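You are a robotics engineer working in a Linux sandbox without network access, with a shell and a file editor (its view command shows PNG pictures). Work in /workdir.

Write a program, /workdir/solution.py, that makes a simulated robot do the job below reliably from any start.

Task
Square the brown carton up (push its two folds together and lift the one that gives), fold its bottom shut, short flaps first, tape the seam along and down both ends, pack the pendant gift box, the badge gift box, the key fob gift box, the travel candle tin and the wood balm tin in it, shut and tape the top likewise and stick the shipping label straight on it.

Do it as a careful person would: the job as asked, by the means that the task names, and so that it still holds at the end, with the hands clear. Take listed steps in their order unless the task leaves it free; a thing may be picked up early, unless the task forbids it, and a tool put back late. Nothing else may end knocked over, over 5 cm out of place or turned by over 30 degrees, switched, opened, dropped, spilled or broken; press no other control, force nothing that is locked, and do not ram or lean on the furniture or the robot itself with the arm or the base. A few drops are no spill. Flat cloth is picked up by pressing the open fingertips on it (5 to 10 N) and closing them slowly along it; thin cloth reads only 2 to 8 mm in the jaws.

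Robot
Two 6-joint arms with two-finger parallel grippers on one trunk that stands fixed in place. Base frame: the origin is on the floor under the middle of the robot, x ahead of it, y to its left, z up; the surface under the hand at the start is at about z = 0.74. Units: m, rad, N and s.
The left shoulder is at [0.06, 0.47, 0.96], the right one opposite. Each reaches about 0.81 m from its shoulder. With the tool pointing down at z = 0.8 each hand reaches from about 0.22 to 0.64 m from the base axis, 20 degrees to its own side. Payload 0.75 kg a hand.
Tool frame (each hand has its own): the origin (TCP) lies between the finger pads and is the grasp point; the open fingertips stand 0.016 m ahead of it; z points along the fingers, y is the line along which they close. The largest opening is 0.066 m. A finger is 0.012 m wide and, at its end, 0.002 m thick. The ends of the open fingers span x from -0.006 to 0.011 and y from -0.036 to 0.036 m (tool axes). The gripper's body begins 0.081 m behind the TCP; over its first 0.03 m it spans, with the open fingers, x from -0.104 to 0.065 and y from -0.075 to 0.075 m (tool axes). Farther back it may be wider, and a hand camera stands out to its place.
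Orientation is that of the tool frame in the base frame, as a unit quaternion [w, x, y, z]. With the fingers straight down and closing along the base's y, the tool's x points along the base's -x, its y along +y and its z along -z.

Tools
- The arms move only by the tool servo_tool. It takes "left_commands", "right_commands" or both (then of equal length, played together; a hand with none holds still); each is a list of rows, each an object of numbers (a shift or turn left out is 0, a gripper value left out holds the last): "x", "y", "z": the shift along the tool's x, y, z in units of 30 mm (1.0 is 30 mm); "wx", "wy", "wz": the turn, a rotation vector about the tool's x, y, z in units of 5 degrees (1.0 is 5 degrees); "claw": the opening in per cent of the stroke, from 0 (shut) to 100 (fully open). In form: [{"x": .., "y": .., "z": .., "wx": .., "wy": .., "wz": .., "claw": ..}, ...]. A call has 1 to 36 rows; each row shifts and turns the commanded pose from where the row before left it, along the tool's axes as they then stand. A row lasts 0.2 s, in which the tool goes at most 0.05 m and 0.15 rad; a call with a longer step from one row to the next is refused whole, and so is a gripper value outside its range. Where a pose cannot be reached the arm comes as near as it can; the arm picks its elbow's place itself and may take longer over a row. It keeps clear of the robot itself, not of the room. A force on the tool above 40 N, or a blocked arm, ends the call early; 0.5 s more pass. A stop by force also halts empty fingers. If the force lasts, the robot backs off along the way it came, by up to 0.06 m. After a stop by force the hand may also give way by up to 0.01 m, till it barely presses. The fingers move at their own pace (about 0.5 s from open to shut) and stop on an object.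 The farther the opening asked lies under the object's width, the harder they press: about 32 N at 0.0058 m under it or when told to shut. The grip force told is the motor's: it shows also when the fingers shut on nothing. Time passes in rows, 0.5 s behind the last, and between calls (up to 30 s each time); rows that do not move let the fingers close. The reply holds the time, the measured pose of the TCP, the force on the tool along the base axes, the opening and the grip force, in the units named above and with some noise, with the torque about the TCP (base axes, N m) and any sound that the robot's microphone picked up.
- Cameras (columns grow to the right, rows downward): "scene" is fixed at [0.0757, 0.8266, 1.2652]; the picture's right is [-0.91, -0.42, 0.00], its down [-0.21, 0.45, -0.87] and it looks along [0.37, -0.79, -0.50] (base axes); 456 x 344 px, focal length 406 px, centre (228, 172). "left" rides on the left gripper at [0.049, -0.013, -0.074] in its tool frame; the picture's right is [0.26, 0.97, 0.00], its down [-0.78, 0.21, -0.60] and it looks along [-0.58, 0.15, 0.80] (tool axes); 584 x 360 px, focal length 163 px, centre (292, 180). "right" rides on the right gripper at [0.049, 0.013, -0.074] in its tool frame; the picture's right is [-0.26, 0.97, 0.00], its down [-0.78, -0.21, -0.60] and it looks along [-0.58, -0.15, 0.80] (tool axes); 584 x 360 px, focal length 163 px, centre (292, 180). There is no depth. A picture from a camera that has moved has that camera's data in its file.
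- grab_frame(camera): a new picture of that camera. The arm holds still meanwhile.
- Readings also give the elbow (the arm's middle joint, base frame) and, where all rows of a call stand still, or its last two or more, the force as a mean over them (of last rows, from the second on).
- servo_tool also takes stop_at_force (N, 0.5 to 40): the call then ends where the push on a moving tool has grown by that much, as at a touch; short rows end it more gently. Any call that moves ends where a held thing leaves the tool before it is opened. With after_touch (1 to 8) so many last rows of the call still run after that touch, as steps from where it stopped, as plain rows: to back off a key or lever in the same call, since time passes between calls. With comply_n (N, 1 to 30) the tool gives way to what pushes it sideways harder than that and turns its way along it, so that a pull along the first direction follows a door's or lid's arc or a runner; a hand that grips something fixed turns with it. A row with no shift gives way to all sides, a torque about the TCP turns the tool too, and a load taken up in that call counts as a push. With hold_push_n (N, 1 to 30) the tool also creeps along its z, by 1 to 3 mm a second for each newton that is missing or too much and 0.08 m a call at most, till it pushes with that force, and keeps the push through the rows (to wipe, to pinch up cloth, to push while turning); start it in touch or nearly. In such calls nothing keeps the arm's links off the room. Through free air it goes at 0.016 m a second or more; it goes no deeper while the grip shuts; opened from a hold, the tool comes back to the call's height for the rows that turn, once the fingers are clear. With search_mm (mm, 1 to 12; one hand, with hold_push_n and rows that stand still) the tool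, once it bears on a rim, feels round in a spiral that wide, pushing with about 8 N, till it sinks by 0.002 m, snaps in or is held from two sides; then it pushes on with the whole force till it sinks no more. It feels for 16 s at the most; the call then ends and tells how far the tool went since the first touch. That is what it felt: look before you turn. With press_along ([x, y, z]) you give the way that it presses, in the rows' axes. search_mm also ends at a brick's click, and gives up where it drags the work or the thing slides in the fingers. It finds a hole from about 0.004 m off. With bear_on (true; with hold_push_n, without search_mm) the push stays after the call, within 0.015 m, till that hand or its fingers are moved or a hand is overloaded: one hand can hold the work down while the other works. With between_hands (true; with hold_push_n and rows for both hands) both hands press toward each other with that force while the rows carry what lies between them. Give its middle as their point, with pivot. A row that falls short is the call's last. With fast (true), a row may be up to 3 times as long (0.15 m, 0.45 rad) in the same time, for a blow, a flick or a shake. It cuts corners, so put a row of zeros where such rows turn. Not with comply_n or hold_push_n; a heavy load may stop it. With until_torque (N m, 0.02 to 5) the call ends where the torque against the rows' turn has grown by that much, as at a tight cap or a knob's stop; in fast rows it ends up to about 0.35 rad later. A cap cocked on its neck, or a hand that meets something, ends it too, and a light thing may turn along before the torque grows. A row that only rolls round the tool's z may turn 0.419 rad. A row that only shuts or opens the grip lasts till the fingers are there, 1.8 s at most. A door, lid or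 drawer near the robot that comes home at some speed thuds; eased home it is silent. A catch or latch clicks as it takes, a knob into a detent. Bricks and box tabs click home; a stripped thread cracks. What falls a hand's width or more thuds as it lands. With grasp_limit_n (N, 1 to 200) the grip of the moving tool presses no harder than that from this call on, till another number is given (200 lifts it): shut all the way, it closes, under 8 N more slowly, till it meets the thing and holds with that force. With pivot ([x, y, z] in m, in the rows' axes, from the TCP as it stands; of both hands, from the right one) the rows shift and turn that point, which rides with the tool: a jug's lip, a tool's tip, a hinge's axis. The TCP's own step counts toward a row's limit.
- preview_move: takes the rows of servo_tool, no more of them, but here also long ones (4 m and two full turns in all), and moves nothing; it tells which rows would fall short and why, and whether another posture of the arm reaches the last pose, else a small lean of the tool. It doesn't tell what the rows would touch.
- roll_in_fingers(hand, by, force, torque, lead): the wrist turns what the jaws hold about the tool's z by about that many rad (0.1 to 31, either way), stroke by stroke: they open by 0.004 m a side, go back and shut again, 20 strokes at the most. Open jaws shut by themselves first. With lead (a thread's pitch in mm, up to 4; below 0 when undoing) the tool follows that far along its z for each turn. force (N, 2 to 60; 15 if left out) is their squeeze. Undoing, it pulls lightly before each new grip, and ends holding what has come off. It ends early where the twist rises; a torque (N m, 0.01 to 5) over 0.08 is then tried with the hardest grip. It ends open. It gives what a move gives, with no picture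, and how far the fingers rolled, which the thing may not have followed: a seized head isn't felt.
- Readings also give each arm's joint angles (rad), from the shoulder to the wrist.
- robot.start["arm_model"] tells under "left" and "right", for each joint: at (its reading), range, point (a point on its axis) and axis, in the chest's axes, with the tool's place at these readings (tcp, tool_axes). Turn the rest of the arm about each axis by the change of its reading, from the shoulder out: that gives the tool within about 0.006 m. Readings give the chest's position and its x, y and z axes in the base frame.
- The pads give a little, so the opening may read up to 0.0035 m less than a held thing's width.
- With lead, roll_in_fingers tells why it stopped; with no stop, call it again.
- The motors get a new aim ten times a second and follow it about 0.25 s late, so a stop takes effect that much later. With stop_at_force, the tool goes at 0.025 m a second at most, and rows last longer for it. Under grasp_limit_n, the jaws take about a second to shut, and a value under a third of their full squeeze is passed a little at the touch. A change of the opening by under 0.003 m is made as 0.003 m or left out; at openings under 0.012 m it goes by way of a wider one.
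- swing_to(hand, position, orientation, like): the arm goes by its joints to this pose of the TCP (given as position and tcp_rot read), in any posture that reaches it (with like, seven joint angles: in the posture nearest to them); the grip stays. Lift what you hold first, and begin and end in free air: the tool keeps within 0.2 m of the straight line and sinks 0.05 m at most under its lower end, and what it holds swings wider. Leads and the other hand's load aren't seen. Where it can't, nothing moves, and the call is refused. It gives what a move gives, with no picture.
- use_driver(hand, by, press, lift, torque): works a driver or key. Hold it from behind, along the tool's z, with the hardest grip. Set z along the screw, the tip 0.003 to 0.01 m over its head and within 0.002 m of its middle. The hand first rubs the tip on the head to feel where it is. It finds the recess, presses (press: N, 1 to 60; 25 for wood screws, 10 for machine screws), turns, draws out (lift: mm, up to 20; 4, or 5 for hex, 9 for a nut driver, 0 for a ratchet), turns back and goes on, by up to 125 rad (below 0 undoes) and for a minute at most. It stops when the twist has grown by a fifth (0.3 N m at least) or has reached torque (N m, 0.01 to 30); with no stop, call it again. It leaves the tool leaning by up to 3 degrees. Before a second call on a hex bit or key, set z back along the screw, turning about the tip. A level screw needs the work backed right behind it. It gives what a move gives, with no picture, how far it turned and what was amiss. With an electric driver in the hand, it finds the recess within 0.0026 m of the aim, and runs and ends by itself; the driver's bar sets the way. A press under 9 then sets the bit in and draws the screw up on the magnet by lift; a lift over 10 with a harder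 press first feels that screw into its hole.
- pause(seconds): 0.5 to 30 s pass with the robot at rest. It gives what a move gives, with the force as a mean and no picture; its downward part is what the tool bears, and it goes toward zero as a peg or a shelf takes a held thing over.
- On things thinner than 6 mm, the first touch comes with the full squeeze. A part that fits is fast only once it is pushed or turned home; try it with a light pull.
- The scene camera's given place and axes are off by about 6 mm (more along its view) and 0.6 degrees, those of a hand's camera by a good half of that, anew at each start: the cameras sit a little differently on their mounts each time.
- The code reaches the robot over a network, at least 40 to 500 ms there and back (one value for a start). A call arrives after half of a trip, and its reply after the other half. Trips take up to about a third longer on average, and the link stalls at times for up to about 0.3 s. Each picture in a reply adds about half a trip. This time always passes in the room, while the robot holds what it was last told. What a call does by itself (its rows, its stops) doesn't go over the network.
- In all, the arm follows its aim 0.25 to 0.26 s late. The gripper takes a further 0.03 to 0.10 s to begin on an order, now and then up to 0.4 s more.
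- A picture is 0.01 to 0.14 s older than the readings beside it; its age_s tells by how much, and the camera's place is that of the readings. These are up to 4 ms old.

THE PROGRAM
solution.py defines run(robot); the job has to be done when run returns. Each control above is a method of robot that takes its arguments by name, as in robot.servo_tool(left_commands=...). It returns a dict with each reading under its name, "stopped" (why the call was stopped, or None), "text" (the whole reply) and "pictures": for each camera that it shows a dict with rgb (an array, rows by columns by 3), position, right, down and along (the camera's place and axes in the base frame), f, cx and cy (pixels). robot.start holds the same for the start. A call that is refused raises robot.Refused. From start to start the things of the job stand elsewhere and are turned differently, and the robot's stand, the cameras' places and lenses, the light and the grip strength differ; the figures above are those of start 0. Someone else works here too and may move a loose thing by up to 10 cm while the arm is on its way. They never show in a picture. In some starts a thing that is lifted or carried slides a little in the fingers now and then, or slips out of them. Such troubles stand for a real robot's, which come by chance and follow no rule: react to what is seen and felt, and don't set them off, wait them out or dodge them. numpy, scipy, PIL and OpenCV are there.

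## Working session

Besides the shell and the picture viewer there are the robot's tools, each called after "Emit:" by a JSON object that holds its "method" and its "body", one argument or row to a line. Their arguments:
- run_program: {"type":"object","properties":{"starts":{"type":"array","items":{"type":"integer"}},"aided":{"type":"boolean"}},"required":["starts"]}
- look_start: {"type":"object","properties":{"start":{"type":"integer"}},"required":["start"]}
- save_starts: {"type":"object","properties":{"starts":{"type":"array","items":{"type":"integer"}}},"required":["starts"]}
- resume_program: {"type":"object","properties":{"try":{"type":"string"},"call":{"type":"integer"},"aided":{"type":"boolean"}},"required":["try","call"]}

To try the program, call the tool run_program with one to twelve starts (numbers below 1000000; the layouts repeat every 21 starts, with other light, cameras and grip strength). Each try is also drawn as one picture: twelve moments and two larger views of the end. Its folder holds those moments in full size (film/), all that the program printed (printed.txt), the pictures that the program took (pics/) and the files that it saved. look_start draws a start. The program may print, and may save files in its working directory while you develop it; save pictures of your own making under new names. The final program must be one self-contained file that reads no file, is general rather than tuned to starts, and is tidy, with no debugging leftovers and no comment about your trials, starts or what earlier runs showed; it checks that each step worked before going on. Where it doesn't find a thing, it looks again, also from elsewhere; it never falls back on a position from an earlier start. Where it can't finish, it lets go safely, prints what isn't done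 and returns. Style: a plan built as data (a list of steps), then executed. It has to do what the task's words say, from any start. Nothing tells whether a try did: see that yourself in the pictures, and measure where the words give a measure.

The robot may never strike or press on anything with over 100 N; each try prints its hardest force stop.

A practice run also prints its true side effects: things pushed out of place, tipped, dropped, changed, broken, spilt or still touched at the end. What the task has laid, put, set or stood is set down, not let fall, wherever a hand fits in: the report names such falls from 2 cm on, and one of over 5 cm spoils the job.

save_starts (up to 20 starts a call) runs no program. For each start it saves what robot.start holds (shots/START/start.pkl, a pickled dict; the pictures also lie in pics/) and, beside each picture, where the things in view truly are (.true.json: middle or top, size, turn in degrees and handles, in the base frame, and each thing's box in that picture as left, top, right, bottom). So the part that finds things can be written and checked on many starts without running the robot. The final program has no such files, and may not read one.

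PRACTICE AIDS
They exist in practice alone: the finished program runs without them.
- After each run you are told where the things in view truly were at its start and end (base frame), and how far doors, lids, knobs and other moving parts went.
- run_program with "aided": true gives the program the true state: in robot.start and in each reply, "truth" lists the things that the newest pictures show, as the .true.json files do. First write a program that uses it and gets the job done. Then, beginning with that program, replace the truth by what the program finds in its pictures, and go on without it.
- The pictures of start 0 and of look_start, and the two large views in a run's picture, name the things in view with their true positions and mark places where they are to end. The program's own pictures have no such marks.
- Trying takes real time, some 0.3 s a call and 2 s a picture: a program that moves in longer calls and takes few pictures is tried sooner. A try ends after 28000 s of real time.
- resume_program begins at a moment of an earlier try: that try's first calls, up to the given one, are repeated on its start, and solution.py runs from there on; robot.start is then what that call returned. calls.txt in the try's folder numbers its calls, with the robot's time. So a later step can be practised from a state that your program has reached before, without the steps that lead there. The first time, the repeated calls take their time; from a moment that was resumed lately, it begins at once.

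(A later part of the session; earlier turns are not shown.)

```bash
cd /workdir; ls; ls w w/src; wc -l w/src/*; cat w/src/1_geometry.py w/src/2_vision.py w/src/3_things.py
```

```text
pics
runs
shots
solution.py
start0
w
w:
a.png
b.png
base.py
bot.py
c.png
c1.py
c2.py
c3.py
c4.py
c5.py
c6.py
c7.py
c8.py
c9.py
camfit.pkl
dev.py
dry.py
g.py
lib.py
mk.py
mk.sh
mont.py
r.py
rect.py
s1.py
s2.py
s3.py
src
stiff.py
t1.py
t2.py
t3.py
t4.py
truth.py
v.py
vis.py

w/src:
1_geometry.py
2_vision.py
3_things.py
4_calibration.py
5_motion.py
6_setup.py
7_carton.py
9_plan.py
  174 w/src/1_geometry.py
  181 w/src/2_vision.py
   60 w/src/3_things.py
   74 w/src/4_calibration.py
  201 w/src/5_motion.py
  151 w/src/6_setup.py
   76 w/src/7_carton.py
   22 w/src/9_plan.py
  939 total
"""Set a flat carton up, pack five things in it, tape it shut and label it.

The job is the list PLAN at the end of this file. Lengths are in m, forces in N, poses are
4 x 4 matrices in the base frame, and angles are in degrees except for joint angles.
"""
from dataclasses import dataclass, field, replace

import cv2
import numpy as np
from numpy.linalg import inv, norm
from scipy.spatial.transform import Rotation

X, Y, Z = np.eye(3)
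HANDS = ("left", "right")
SIDE = {"left": 1, "right": -1}
TABLE = 0.74


class Trouble(Exception):
    """A step did not come out as it should."""


class Blocked(Trouble):
    """A move was stopped on its way."""


# ---------------------------------------------------------------- geometry

def vec(*values):
    return np.array(values, float)


def unit(v):
    return v / norm(v)


def sin(angle):
    return np.sin(np.radians(angle))


def cos(angle):
    return np.cos(np.radians(angle))


def wrap(angle, period=360):
    return (angle + period / 2) % period - period / 2


def heading(v):
    return np.degrees(np.arctan2(v[1], v[0]))


def shift(*p):
    T = np.eye(4)
    T[:3, 3] = p if len(p) == 3 else p[0]
    return T


def spin(w):
    """The turn by a rotation vector (rad)."""
    T = np.eye(4)
    T[:3, :3] = cv2.Rodrigues(np.asarray(w, float))[0]
    return T


def turn(axis, angle):
    return spin(axis * np.radians(angle))


def turn_about(point, axis, angle):
    return shift(point) @ turn(axis, angle) @ shift(-point)


def axes(x, y, z):
    T = np.eye(4)
    T[:3, :3] = np.column_stack([x, y, z])
    return T


def pointing(z, x):
    """Axes with this z, and with their x as near as can be to this x."""
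    z = unit(z)
    x = unit(x - z * (x @ z))
    return axes(x, np.cross(z, x), z)


def place(T):
    return T[:3, 3].copy()


def attitude(T):
    return shift(-place(T)) @ T


def apply(T, points):
    return points @ T[:3, :3].T + T[:3, 3]


def along(T, v):
    return T[:3, :3] @ v


def rotvec(T):
    return Rotation.from_matrix(T[:3, :3]).as_rotvec()


def nudge(x):
    """The pose made of a shift and a rotation vector."""
    return shift(x[:3]) @ spin(x[3:6])


def slide(T, x):
    """T shifted on the table by x[0] and x[1] and turned by x[2] about its own middle."""
    return shift(x[0], x[1], 0) @ turn_about(place(T), Z, x[2]) @ T


def blend(A, B, t):
    return shift((1 - t) * place(A) + t * place(B)) @ attitude(A) @ spin(t * rotvec(inv(A) @ B))


def apart(A, B):
    """Distance (m) and angle (rad) between two poses."""
    return norm(place(A) - place(B)), norm(rotvec(inv(A) @ B))


DOWN = axes(-X, Y, -Z)


# ---------------------------------------------------------------- kinematics

SHOULDER = {"left": vec(0.06, 0.47, 0.96), "right": vec(0.06, -0.47, 0.96)}
JOINT_SIGN = {"left": vec(-1, 1, 1, -1, 1, -1), "right": np.ones(6)}
JOINT_LOW = vec(-3.054, -1.815, 0.035, -3.054, -1.833, -3.054)
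JOINT_HIGH = vec(3.054, 1.222, 3.107, 3.054, 2.199, 3.054)
UPPER_ARM, FOREARM, HAND = vec(0.06, 0, 0.3), 0.3, 0.2
FLANGE = axes(-Z, Y, X)


def chain(hand, q):
    """The tool's pose, and a point on each joint's axis with that axis."""
    T, points, lines = shift(SHOULDER[hand]), [], []
    links = (0 * X, UPPER_ARM, X * FOREARM, 0 * X, 0 * X, X * HAND)
    angles = q * JOINT_SIGN[hand] - vec(0, 0, np.pi / 2, 0, 0, 0)
    for axis, angle, link, sign in zip((Z, Y, Y, X, Y, X), angles, links, JOINT_SIGN[hand]):
        points.append(T[:3, 3])
        lines.append(along(T, axis) * sign)
        T = T @ spin(axis * angle) @ shift(link)
    return T @ FLANGE, np.array(points), np.array(lines)


def forward(hand, q):
    return chain(hand, q)[0]


def inverse(hand, T, near):
    """The joint angles for a tool pose, with the wrist bent the same way as in `near`."""
    wrist = apply(T, -Z * HAND) - SHOULDER[hand]
    upper, lean = norm(UPPER_ARM), np.arctan2(UPPER_ARM[0], UPPER_ARM[2])
    bend = np.arccos(np.clip((wrist @ wrist - upper**2 - FOREARM**2) / (2 * upper * FOREARM), -1, 0.97))
    dip = np.arctan2(-wrist[2], norm(wrist[:2]))
    pitch = dip - np.arctan2(FOREARM * np.sin(bend), upper + FOREARM * np.cos(bend))
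    yaw = np.arctan2(wrist[1], wrist[0])
    M = inv(spin(Z * yaw) @ spin(Y * (pitch + bend))) @ T @ inv(FLANGE)
    s = 1 if near[4] > 0 else -1
    return JOINT_SIGN[hand] * vec(
        yaw, pitch + np.pi / 2 - lean, bend + lean, np.arctan2(s * M[1, 0], -s * M[2, 0]),
        s * np.arccos(np.clip(M[0, 0], -1, 1)), np.arctan2(s * M[0, 1], s * M[0, 2]))


def torques(hand, q, point, force):
    """The joint torques that a force at a point of the tool frame makes."""
    T, points, lines = chain(hand, q)
    return np.cross(lines, apply(T, point) - points) @ force


# ---------------------------------------------------------------- vision

def ramp(a, low, high):
    return np.clip((a - low) / (high - low), 0, 1)


# How much a pixel looks like each material, from u = log(red / green), v = log(green / blue)
# and its brightness, all taken against the table's colour.
COLOURS = {
    "card": lambda u, v, b: ramp(0.62 * u + 0.78 * v, 0.09, 0.19) * ramp(v - 0.55 * u, -0.02, 0.04),
    "dark": lambda u, v, b: ramp(-b, -0.62, -0.3),
}


class View:
    """A picture with its camera's pose (x right, y down, z along the view)."""

    def __init__(self, picture, white=None):
        self.rgb = picture["rgb"]
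        self.height, self.width = self.rgb.shape[:2]
        self.told = shift(picture["position"]) @ axes(picture["right"], picture["down"], picture["along"])
        self.pose = self.told
        self.focal = picture["f"]
        self.centre = vec(picture["cx"], picture["cy"]) - 0.5
        logs = np.log(cv2.GaussianBlur(self.rgb.astype(np.float32), (0, 0), 0.7) + 6)
        self.white = self.table_colour(logs) if white is None else white
        logs -= self.white
        self.u, self.v = logs[..., 0] - logs[..., 1], logs[..., 1] - logs[..., 2]
        self.bright = np.exp(logs.max(2))
        self.maps = {}

    def table_colour(self, logs):
        spots = self.on_plane(self.pixels(), TABLE)
        logs = logs[(abs(spots[..., 0] - 0.465) < 0.195) & (abs(spots[..., 1]) < 0.45)]
        logs = logs[logs.mean(1) > np.log(70)]
        logs = logs[logs.sum(1) >= np.percentile(logs.sum(1), 55)]
        hues = logs[:, :2] - logs[:, 1:]
        mode = np.median(hues, 0)
        for _ in range(5):
            near = norm(hues - mode, axis=1) < 0.05
            mode = hues[near].mean(0)
        return np.median(logs[near], 0)

    def pixels(self):
        return np.dstack(np.meshgrid(np.arange(self.width), np.arange(self.height))).astype(float)

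    def on_plane(self, pixels, z):
        rays = np.concatenate([(pixels - self.centre) / self.focal, np.ones(pixels.shape[:-1] + (1,))], -1)
        rays = rays @ self.pose[:3, :3].T
        return place(self.pose) + rays * ((z - self.pose[2, 3]) / np.minimum(rays[..., 2:], -1e-6))

    def local(self, points):
        return (points - self.pose[:3, 3]) @ self.pose[:3, :3]

    def pixel(self, local):
        return self.centre + self.focal * local[..., :2] / np.maximum(local[..., 2:], 1e-3)

    def colour(self, name):
        """A map from 0 to 1; not a number where the robot hides the view."""
        if name not in self.maps:
            likeness = COLOURS[name](self.u, self.v, self.bright)
            if name != "dark":
                likeness = np.where(self.bright < 0.385, np.nan, likeness)
            self.maps[name] = likeness.astype(np.float32)
        return self.maps[name]


def sample(image, pixels):
    pixels = np.clip(pixels, -9, 9999).astype(np.float32)
    return cv2.remap(image, pixels, None, cv2.INTER_LINEAR, borderMode=cv2.BORDER_CONSTANT, borderValue=np.nan)


CUBE = np.array([[x, y, z] for x in (-0.5, 0.5) for y in (-0.5, 0.5) for z in (-0.5, 0.5)])
CUBE_EDGES = [(i, i | bit) for i in range(8) for bit in (1, 2, 4) if not i & bit]


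def block(xs, ys, zs):
    return np.array([[x, y, z] for x in xs for y in ys for z in zs], float)


class Shape:
    """Convex parts of one colour, with points spread along their edges."""

    def __init__(self, colour, parts, step=0.006):
        self.colour = colour
        self.corners = np.vstack([corners for corners, _ in parts])
        spots, first = [], 0
        for number, (corners, edges) in enumerate(parts):
            for i, j in edges:
                n = max(1, int(norm(corners[i] - corners[j]) / step))
                spots += [(first + i, first + j, number, (k + 0.5) / n) for k in range(n)]
            first += len(corners)
        spots = np.array(spots)
        self.i, self.j, self.part = spots[:, :3].astype(int).T
        self.t = spots[:, 3:]
        self.owner = np.concatenate([[n] * len(corners) for n, (corners, _) in enumerate(parts)])

    def points(self, corners, which=slice(None)):
        return corners[self.i[which]] * (1 - self.t[which]) + corners[self.j[which]] * self.t[which]

    def draw(self, view, corners):
        mask, points = np.zeros((view.height, view.width), np.uint8), self.points(corners)
        for n in range(self.owner[-1] + 1):
            part = np.vstack([points[self.part == n], corners[self.owner == n]])
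            part = part[part[:, 2] > 0.015]
            if len(part) > 2:
                cv2.fillConvexPoly(mask, cv2.convexHull(np.round(view.pixel(part) * 8).astype(np.int32)), 1, shift=3)
        return mask.astype(np.float32)


@dataclass
class Sighting:
    """A shape in a view; corners(x) gives its corners in the camera's frame for the unknowns x."""
    view: View
    shape: Shape
    corners: callable

    def match(self, x, reach):
        """Look for the colour's edge within `reach` pixels of each point of the outline."""
        view, shape, corners = self.view, self.shape, self.corners(x)
        points = shape.points(corners)
        pixels = view.pixel(points)
        run = view.pixel(points + (corners[shape.j] - corners[shape.i]) * 1e-3) - pixels
        normals = np.c_[run[:, 1], -run[:, 0]] / (norm(run, axis=1)[:, None] + 1e-12)
        sides = sample(shape.draw(view, corners), np.stack([pixels + 1.6 * normals, pixels - 1.6 * normals], 1))
        which = np.where((points[:, 2] > 0.03) & (abs(sides[:, 0] - sides[:, 1]) > 0.6))[0]
        self.which, self.normals, self.edge, self.visible = which, normals[which], pixels[which], 0
        if not len(which):
            return
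        normals = normals[which] * np.sign(sides[which, 1] - sides[which, 0])[:, None]
        steps = np.arange(-reach - 4, reach + 5)
        profile = sample(view.colour(shape.colour), pixels[which, None] + normals[:, None] * steps[:, None])
        windows = np.lib.stride_tricks.sliding_window_view(profile, 9, 1)
        drop = np.nan_to_num(windows @ vec(1, 1, 1, 1, 0, -1, -1, -1, -1) / 4, nan=-1)
        best, rows = (drop - 0.25 * abs(steps[4:-4]) / reach).argmax(1), np.arange(len(which))
        w, found = windows[rows, best], drop[rows, best] > 0.45
        fine = (w[:, 1:8].sum(1) - 3.5 * (w[:, 0] + w[:, 8])) / np.maximum(w[:, 0] - w[:, 8], 0.3)
        self.which, self.normals = which[found], normals[found]
        self.edge = (pixels[which] + normals * (best - reach + fine)[:, None])[found]
        self.visible = int((~np.isnan(windows[:, reach]).any(1)).sum())

    def misses(self, x):
        pixels = self.view.pixel(self.shape.points(self.corners(x), self.which))
        return ((pixels - self.edge) * self.normals).sum(1)


@dataclass
class Fit:
    x: np.ndarray
    spread: np.ndarray
    hits: int
    share: float


def fit(sightings, spread, reaches=(24, 24, 16, 10, 6, 4, 4), x=None):
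    """The unknowns that lay the outlines on the pictures' edges; each is 0 give or take its spread."""
    spread = np.asarray(spread, float)
    x = np.zeros(len(spread)) if x is None else x

    def misses(x):
        return np.concatenate([s.misses(x) for s in sightings])

    for reach in reaches:
        for s in sightings:
            s.match(x, reach)
        r, width = misses(x), max(reach / 4, 1.2)
        slopes = np.column_stack([(misses(x + 1e-3 * step) - r) / 1e-3 for step in np.diag(spread)])
        for _ in range(3):
            weighted = slopes.T / (2 * width * (1 + (r / width) ** 2)) ** 2
            normal = weighted @ slopes + np.eye(len(x))
            x = x - spread * np.linalg.solve(normal, weighted @ r + x / spread)
            r = misses(x)
    hits = int((abs(r) < 2).sum())
    return Fit(x, spread * np.sqrt(np.diag(inv(normal))), hits, hits / max(sum(s.visible for s in sightings), 1))


def fit_world(views, shape, corners, spread, **options):
    """As fit, for one shape whose corners(x) are given in the base frame."""
    return fit([Sighting(v, shape, lambda x, v=v: v.local(corners(x))) for v in views], spread, **options)


# ---------------------------------------------------------------- the things

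# The carton's frame lies in its middle: x along the seam, y across it, z from bottom to top.
LENGTH, WIDTH, HEIGHT, BOARD, FLAP = 0.22, 0.15, 0.101, 0.0035, 0.075
LYING = axes(Y, Z, X)


@dataclass
class Carton:
    pose: np.ndarray
    squared: float = 2
    flaps: dict = field(default_factory=dict)

    def boards(self):
        """Corners of the walls and flaps; flaps maps (end, wall) to the angle it is folded in by."""
        rise = WIDTH * vec(-cos(self.squared), sin(self.squared), 0)
        ring = [vec(-LENGTH / 2, -WIDTH / 2, 0), vec(LENGTH / 2, -WIDTH / 2, 0)]
        ring += [ring[1] + rise, ring[0] + rise]
        boards = []
        for wall in range(4):
            a, b = ring[wall], ring[(wall + 1) % 4]
            half, short = norm(b - a) / 2, wall % 2
            T = self.pose @ shift((a + b) / 2) @ turn(Z, heading(b - a))
            thick = (-BOARD / 2, BOARD / 2) if short else (-BOARD + 0.0005, 0.0005)
            hinge, inset = (0.0475, 0.004) if short else (0.051, 0.0035)
            boards.append(apply(T, block((-half, half), thick, (-HEIGHT / 2, HEIGHT / 2))))
            for end in (-1, 1):
                F = T @ shift(0, sum(thick) / 2, end * hinge) @ turn(X, -end * self.flaps.get((end, wall), 0))
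                boards.append(apply(F, block((inset - half, half - inset), (-BOARD / 2, BOARD / 2), (0, end * FLAP))))
        return boards

    def corners(self):
        return np.vstack(self.boards())

    def deck(self):
        """Level axes in the carton's middle, with y along the seam and to the robot's left."""
        return shift(apply(self.pose, -X * WIDTH / 2 * cos(self.squared))) @ turn(Z, heading(self.pose[:3, 0]) - 90)

    def upper_end(self):
        return 1 if self.pose[2, 2] > 0 else -1


CARTON = Shape("card", [(board, CUBE_EDGES) for board in Carton(np.eye(4)).boards()])
FLAT_MIDDLE = shift(-WIDTH / 2, -WIDTH / 2 - 0.003, 0)


def flat_carton(x, y, yaw):
    """The flat carton with the middle of its outline at x, y."""
    return Carton(shift(x, y, TABLE) @ turn(Z, yaw) @ LYING @ inv(FLAT_MIDDLE))


def fingertip(side):
    tip = block((-0.002, 0.0083), side * vec(0.0334, 0.0337), (0.0158,))
    root = block((-0.0073, 0.0143), side * vec(0.0336, 0.047), (-0.014,))
    return np.vstack([tip, root]), [(0, 1), (0, 2), (1, 3), (2, 3), (0, 4), (1, 5), (2, 6), (3, 7)]


OPEN_FINGERS = Shape("dark", [fingertip(1), fingertip(-1)], step=0.002)
```

```bash
cd /workdir; cat w/src/5_motion.py w/src/6_setup.py
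```

```text
# ---------------------------------------------------------------- motion

STIFFNESS = vec(75, 250, 220, 75, 150, 13)            # N m / rad
FRICTION = vec(1.8, 13.0, 8.0, 4.0, 4.0, 3.8) / 1000  # rad that a joint trails its command
SAG = vec(0, 0.045, 0.016, 0.113, 0.13, 0)            # rad / m of the hand's lever
TIP = vec(0.003, 0, 0.016)
FINGER = 0.033


@dataclass
class Goal:
    """A true pose of the tool, and the force that it is to push with at a point of the tool."""
    pose: np.ndarray
    push: np.ndarray = field(default_factory=lambda: np.zeros(3))
    at: np.ndarray = field(default_factory=TIP.copy)

    def moved(self, T):
        return replace(self, pose=T @ self.pose, push=along(T, self.push))

    def toward(self, other, t):
        pose = blend(self.pose @ shift(other.at), other.pose @ shift(other.at), t) @ shift(-other.at)
        return Goal(pose, (1 - t) * self.push + t * other.push, other.at)


def tip(point, way, push=0 * Z, at=TIP):
    """The goal that brings the fingertips (or the tool's point `at`) to a point."""
    return Goal(shift(point) @ attitude(way) @ shift(-at), np.array(push, float), at)


class Arm:
    """Turns true joint angles into commands that allow for offsets, friction, sag and loads."""

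    def __init__(self, hand, read):
        self.hand = hand
        self.offset = np.zeros(6)
        self.weight, self.weight_at = 0, np.zeros(3)
        self.anchor(read, forward(hand, read))
        self.adrift = True

    def anchor(self, read, sent):
        self.q = self.strained = read + self.offset
        self.goal = Goal(forward(self.hand, self.q))
        self.sent = sent
        self.slack, self.trim = np.zeros(6), np.zeros(6)

    def solve(self, pose, near=None):
        q = inverse(self.hand, pose, self.q if near is None else near)
        read = q - self.offset
        if apart(forward(self.hand, q), pose)[0] > 0.004 or (read < JOINT_LOW).any() or (read > JOINT_HIGH).any():
            raise Trouble(f"the {self.hand} arm cannot reach {place(pose).round(2)}")
        return q

    def command(self, q, goal):
        load = torques(self.hand, q, goal.at, goal.push) + torques(self.hand, q, self.weight_at, Z * self.weight)
        strained = q + self.trim + load / STIFFNESS
        self.slack = np.clip(self.slack + (strained - self.strained) / 0.0015, -1, 1)
        self.q, self.goal, self.strained = q, goal, strained
        lift = SAG * torques(self.hand, q, -Z * 0.12, Z)
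        return forward(self.hand, strained - self.offset + self.slack * FRICTION + lift)

    def row(self, pose):
        step, self.sent = inv(self.sent) @ pose, pose
        values = np.r_[place(step) / 0.03, np.degrees(rotvec(step)) / 5]
        return dict(zip(("x", "y", "z", "wx", "wy", "wz"), values.tolist()))


class Rig:
    """The robot's arms, cameras and microphone."""

    def __init__(self, robot):
        self.robot, self.reading, self.sounds = robot, robot.start, []
        self.calibration = Calibration()
        self.arms = {hand: Arm(hand, self.read(hand)) for hand in HANDS}
        self.whites = {name: View(picture).white for name, picture in robot.start["pictures"].items()}

    def call(self, tool, **arguments):
        reply = getattr(self.robot, tool)(**arguments)
        self.sounds += [line for line in reply["text"].splitlines() if line.startswith("heard")]
        if "left_position" in reply:
            self.reading = reply
        return reply

    def read(self, hand):
        return np.delete(self.reading[hand + "_joint angles"], 2)

    def joints(self, hand):
        return self.read(hand) + self.arms[hand].offset

    def tool(self, hand):
        return forward(hand, self.joints(hand))

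    def goal(self, hand):
        return self.arms[hand].goal

    def gap(self, hand):
        return self.reading[hand + "_finger_gap"]

    def adopt(self, calibration):
        self.calibration = calibration
        for hand, arm in self.arms.items():
            change, arm.offset = calibration.offset[hand] - arm.offset, calibration.offset[hand]
            arm.q, arm.strained = arm.q + change, arm.strained + change
            arm.goal = Goal(forward(hand, arm.q))

    def look(self, camera):
        view = View(self.call("grab_frame", camera=camera)["pictures"][camera], self.whites[camera])
        view.camera = camera
        if camera in HANDS:
            view.joints = self.read(camera)
            view.in_tool = inv(forward(camera, view.joints)) @ view.told
        view.pose = self.calibration.pose(view)
        return view

    def play(self, tracks, claw=None, **options):
        """Play, for each hand, a list of (joint angles, goal); the lists are equally long."""
        poses = {hand: [self.arms[hand].command(*step) for step in track] for hand, track in tracks.items()}
        rows = {hand: [] for hand in tracks}
        for step in zip(*poses.values()):
            ends = {hand: (self.arms[hand].sent, pose) for hand, pose in zip(poses, step)}
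            parts = int(max(max(np.divide(apart(*pair), (0.045, 0.14))) for pair in ends.values())) + 1
            for hand, pair in ends.items():
                rows[hand] += [self.arms[hand].row(blend(*pair, (k + 1) / parts)) for k in range(parts)]
        for hand in rows:
            opening = claw.get(hand) if isinstance(claw, dict) else claw
            if opening is not None:
                rows[hand][0]["claw"] = float(opening)
        for first in range(0, max(map(len, rows.values())), 36):
            commands = {hand + "_commands": rows[hand][first:first + 36] for hand in rows}
            why = self.call("servo_tool", **commands, **options)["stopped"]
            if why:
                for hand in rows:
                    self.arms[hand].anchor(self.read(hand), forward(hand, self.read(hand)))
                    self.arms[hand].adrift = True
                raise Blocked(why)

    def move(self, *stages, step=0.02, swivel=0.08, **options):
        """Go in straight lines through stages, each of them a goal for one hand or both."""
        tracks = {hand: [(self.arms[hand].q, self.goal(hand))] for hand in stages[0]}
        for stage in stages:
            n = int(max(max(np.divide(apart(tracks[h][-1][1].pose, stage[h].pose), (step, swivel))) for h in tracks)) + 1
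            for hand, track in tracks.items():
                q, start = track[-1]
                for k in range(n):
                    goal = start.toward(stage[hand], (k + 1) / n)
                    track.append((self.arms[hand].solve(goal.pose, q), goal))
        self.play({hand: track[1:] for hand, track in tracks.items()}, **options)

    def travel(self, *stages, step=0.035, swivel=0.12, **options):
        """Go through free air by the joints; a stage gives each hand a goal or joint angles."""
        tracks = {hand: [self.arms[hand].q] for hand in stages[0]}
        for stage in stages:
            ends, n = {}, 1
            for hand, track in tracks.items():
                end = stage[hand]
                ends[hand] = self.arms[hand].solve(end.pose, track[-1]) if isinstance(end, Goal) else np.array(end)
                poses = [forward(hand, q) for q in np.linspace(track[-1], ends[hand], 11)]
                n = max(n, 1 + int(10 * max(max(np.divide(apart(*p), (step, swivel))) for p in zip(poses, poses[1:]))))
            for hand, track in tracks.items():
                track += list(np.linspace(track[-1], ends[hand], n + 1)[1:])
        for hand in tracks:
            self.arms[hand].trim = np.zeros(6)
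        self.play({h: [(q, Goal(forward(h, q))) for q in track[1:]] for h, track in tracks.items()}, **options)

    def swing(self, hand, q):
        """A joint move by the robot itself: it can flip the wrist, and it sets the command anew."""
        arm = self.arms[hand]
        sent = forward(hand, q - arm.offset)
        why = self.call("swing_to", hand=hand, position=place(sent).tolist(),
                        orientation=np.roll(Rotation.from_matrix(sent[:3, :3]).as_quat(), 1).tolist(),
                        like=np.insert(q - arm.offset, 2, 0).tolist())["stopped"]
        arm.anchor(self.read(hand), forward(hand, self.read(hand)) if why else sent)
        arm.adrift = bool(why)
        if why:
            raise Blocked(why)

    def hold(self, *hands, **options):
        self.play({hand: [(self.arms[hand].q, self.goal(hand))] for hand in hands}, **options)

    def grip(self, hand, opening, limit=200):
        self.hold(hand, claw=opening, grasp_limit_n=limit)

    def miss(self, hand):
        """How far the point that the goal is about lies from where it should."""
        goal = self.goal(hand)
        return apply(self.tool(hand), goal.at) - apply(goal.pose, goal.at)

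    def settle(self, *hands, within=0.0012):
        """Take out what friction has left, in free air."""
        for _ in range(3):
            astray = [hand for hand in hands if norm(self.miss(hand)) > within]
            if not astray:
                return
            for hand in astray:
                self.arms[hand].trim += 0.7 * (self.arms[hand].q - self.joints(hand))
            self.hold(*astray)

    def nudge(self, step=0.02, claw=None, **shifts):
        """Shift hands from their goals, and end their push."""
        self.move({h: Goal(shift(d) @ self.goal(h).pose) for h, d in shifts.items()}, step=step, claw=claw)


# ---------------------------------------------------------------- setting the carton up

REST = (0.18, -0.26, 2.05, 0.0, 1.35, 0.18)
SURVEY = [(0.64, 0.0, 2.15, 0.9, 0.55, -0.2), (0.99, 0.45, 1.38, -0.3, 1.1, -2.0), (0.4, 0.5, 1.44, 0.75, 1.45, -0.4),
          (0.46, 0.6, 1.3, 0.84, 1.16, 1.65), (1.15, 0.5, 1.26, -0.37, 1.12, 1.2), (0.9, 0.45, 1.45, 0.05, 0.6, 1.2)]
FLAT_PLACE = (0.405, 0.03, 0)


class Job:
    """What is known about the work so far."""

    def __init__(self, robot):
        self.rig = Rig(robot)
        self.carton = None


def both(goal_of):
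    return {hand: goal_of(SIDE[hand]) for hand in HANDS}


def leaning(side, tilt):
    """The tool pointing down, with its wrist leant out to this side."""
    return turn(X, -side * tilt) @ DOWN


def survey(job):
    rig = job.rig
    for hand in reversed(HANDS):
        rig.swing(hand, vec(*REST))
    for attempt in range(3):
        views = [rig.look("scene")]
        for hand in HANDS:
            for q in SURVEY:
                rig.travel({hand: q}, claw=100)
                views.append(rig.look(hand))
            rig.travel({hand: REST})
        try:
            calibration, job.carton = calibrate(views)
            return rig.adopt(calibration)
        except Trouble:
            if attempt == 2:
                raise


def watch(job, y=None):
    """Bring both hands to where their cameras see the carton from above and from both sides."""
    y = place(job.carton.pose)[1] if y is None else y
    job.rig.travel(both(lambda s: tip(vec(0.35, 0.6 * y + s * 0.21, 1.03), leaning(s, 20))))


def match_carton(views, carton, spread, squared=0):
    def guess(x):
        return replace(carton, pose=slide(carton.pose, x), squared=carton.squared + x[3])

    result = fit_world(views, CARTON, lambda x: guess(x).corners(), spread + (squared + 1e-6,))
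    print('      match', result.x * vec(1e3, 1e3, 1, 1), result.spread * vec(1e3, 1e3, 1, 1), result.hits, '%.2f' % result.share)
    return result.share * (result.hits > 60), guess(result.x)


def track(job, cameras=HANDS + ("scene",), guesses=None, squared=0):
    """Bring the carton's place on the table, and if asked its walls' angle, up to date."""
    views, guesses = [job.rig.look(camera) for camera in cameras], guesses or [job.carton]
    best = (0, None)
    for x, y in ((0, 0), (0, 0.05), (0, -0.05), (0.05, 0), (-0.05, 0), (0, 0.1), (0, -0.1), (0.1, 0), (-0.1, 0)):
        for guess in guesses:
            found = match_carton(views, replace(guess, pose=shift(x, y, 0) @ guess.pose), (0.03, 0.03, 8), squared)
            best = max(best, found, key=lambda pair: pair[0])
            if best[0] > 0.9:
                break
        if best[0] > 0.75:
            job.carton = best[1]
            return
    raise Trouble("the carton does not look as it should")


def refind_flat(job):
    rig = job.rig
    views = [rig.look(camera) for camera in HANDS + ("scene",)]
    for carton in (job.carton, find_flat_carton(views)):
        corners = apply(inv(carton.pose), carton.corners())
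        result = fit_world(views, CARTON, lambda x: apply(slide(carton.pose, x), corners), (0.03, 0.03, 8))
        if result.share > 0.75 and result.hits > 100:
            job.carton = replace(carton, pose=slide(carton.pose, result.x))
            return
    raise Trouble("the flat carton is lost from sight")


def straighten(job):
    """Drag the flat carton under two fingertips to the middle of the free room."""
    rig, wanted = job.rig, flat_carton(*FLAT_PLACE).pose

    def fingers(pose, height, force=0):
        on_table = pose @ FLAT_MIDDLE @ inv(LYING)
        return both(lambda s: tip(vec(0, s * 0.11, height), leaning(s, 20), -Z * force).moved(on_table))

    for _ in range(4):
        rig.travel(both(lambda s: tip(vec(0.38, 0.03 + s * 0.15, 0.93), leaning(s, 20))), claw=0)
        refind_flat(job)
        pose = job.carton.pose
        distance, angle = apart(pose, wanted)
        if distance < 0.012 and angle < 0.05:
            return
        rig.move(fingers(pose, 0.03))
        rig.move(fingers(pose, 0.009), fingers(pose, 0.009, 5), step=0.008)
        rig.move(*[fingers(blend(pose, wanted, t), 0.009, 5) for t in np.linspace(0.2, 1, 5)], step=0.01, swivel=0.04)
        rig.move(fingers(wanted, 0.009), fingers(wanted, 0.05), step=0.015)
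        job.carton = replace(job.carton, pose=wanted)
    raise Trouble("the flat carton does not follow the fingers")


PAD = vec(TIP[0], -FINGER, TIP[2])
# The walls' angle, the squeeze, the left and the right tool's tilt, how far the carton has been
# taken to the right, how far it is tipped up on the left, and how hard the left hand presses down.
SQUARING = [(2, 6, 32, 20, 0, 0, 8), (4, 10, 32, 20, 0, 0, 8), (7, 18, 32, 20, 0, 0, 8), (12, 14, 32, 20, 0, 0, 8),
            (20, 10, 32, 20, 0, 0, 8), (30, 6, 32, 20, 0, 0, 8), (40, 4, 32, 20, 0, 0, 6), (50, 3, 32, 22, 0, 0, 3),
            (56, 3, 32, 24, 0, 0, 0), (60, 3, 32, 25, 0, 2, 0), (64, 3, 32, 26, 0.05, 2, 0), (68, 3, 36, 28, 0.11, 2, 0),
            (80, 3, 44, 35, 0.11, 4, 0), (92, 3, 50, 42, 0.11, 10, 0), (105, 3, 56, 48, 0.11, 16, 0),
            (120, 3, 62, 54, 0.11, 21, 0), (137, 4, 68, 58, 0.11, 25, 0)]
EASING = [(120, 3, 62, 54, 0.11, 21, 0), (105, 2, 56, 48, 0.11, 14, 0), (95, 1, 48, 42, 0.11, 6, 0),
          (88, 0, 44, 38, 0.11, 1, 0)]


def square_up(job):
    """The left fingertips stop the left fold; a right finger pushes the right fold and lifts it.

    The walls are pushed well past square, since they spring back, and are let return gently.
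    """
    rig, start = job.rig, job.carton
    fold = start.pose @ shift(-LENGTH / 2, -WIDTH / 2 - 0.003, 0) @ inv(LYING)

    def hands(angle, squeeze, left_tilt, right_tilt, drift, tipped, press, play=0, lift=0):
        T = shift(0, -drift, lift) @ turn(X, tipped)
        left = apply(T, vec(0, LENGTH + 0.001 + play, 0))
        right = apply(T, vec(0, -WIDTH * cos(angle) - play, WIDTH * sin(angle) - 0.001))
        inward = unit(left - right)
        return {"left": tip(left, leaning(1, left_tilt), -squeeze * inward - Z * press).moved(fold),
                "right": tip(right, leaning(-1, right_tilt), squeeze * inward, PAD).moved(fold)}

    rig.travel(hands(2, 0, 32, 20, 0, 0, 0, 0.012, 0.1), claw={"left": 0, "right": 100})
    rig.move(hands(2, 0, 32, 20, 0, 0, 0, 0.012, 0.012))
    rig.settle(*HANDS)
    rig.move(hands(2, 0, 32, 20, 0, 0, 0, 0.006), hands(2, 0, 32, 20, 0, 0, 4), step=0.004)
    for part in (SQUARING[:12], SQUARING[12:], EASING[:2], EASING[2:]):
        rig.move(*[hands(*stage) for stage in part], step=0.007, swivel=0.05); st(job); truth(job, 'scene')
    rig.nudge(right=vec(0, -0.006, 0.015), step=0.003)
    rig.nudge(left=vec(0, 0.015, 0), right=vec(0, -0.02, 0.02), step=0.008)
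    rig.nudge(left=vec(0, 0.03, 0.13), right=vec(0, -0.02, 0.05))
    pose = shift(along(fold, -0.11 * Y)) @ start.pose
    watch(job, place(pose)[1])
    track(job, guesses=[Carton(pose, angle) for angle in (86, 70, 50)], squared=8)
```

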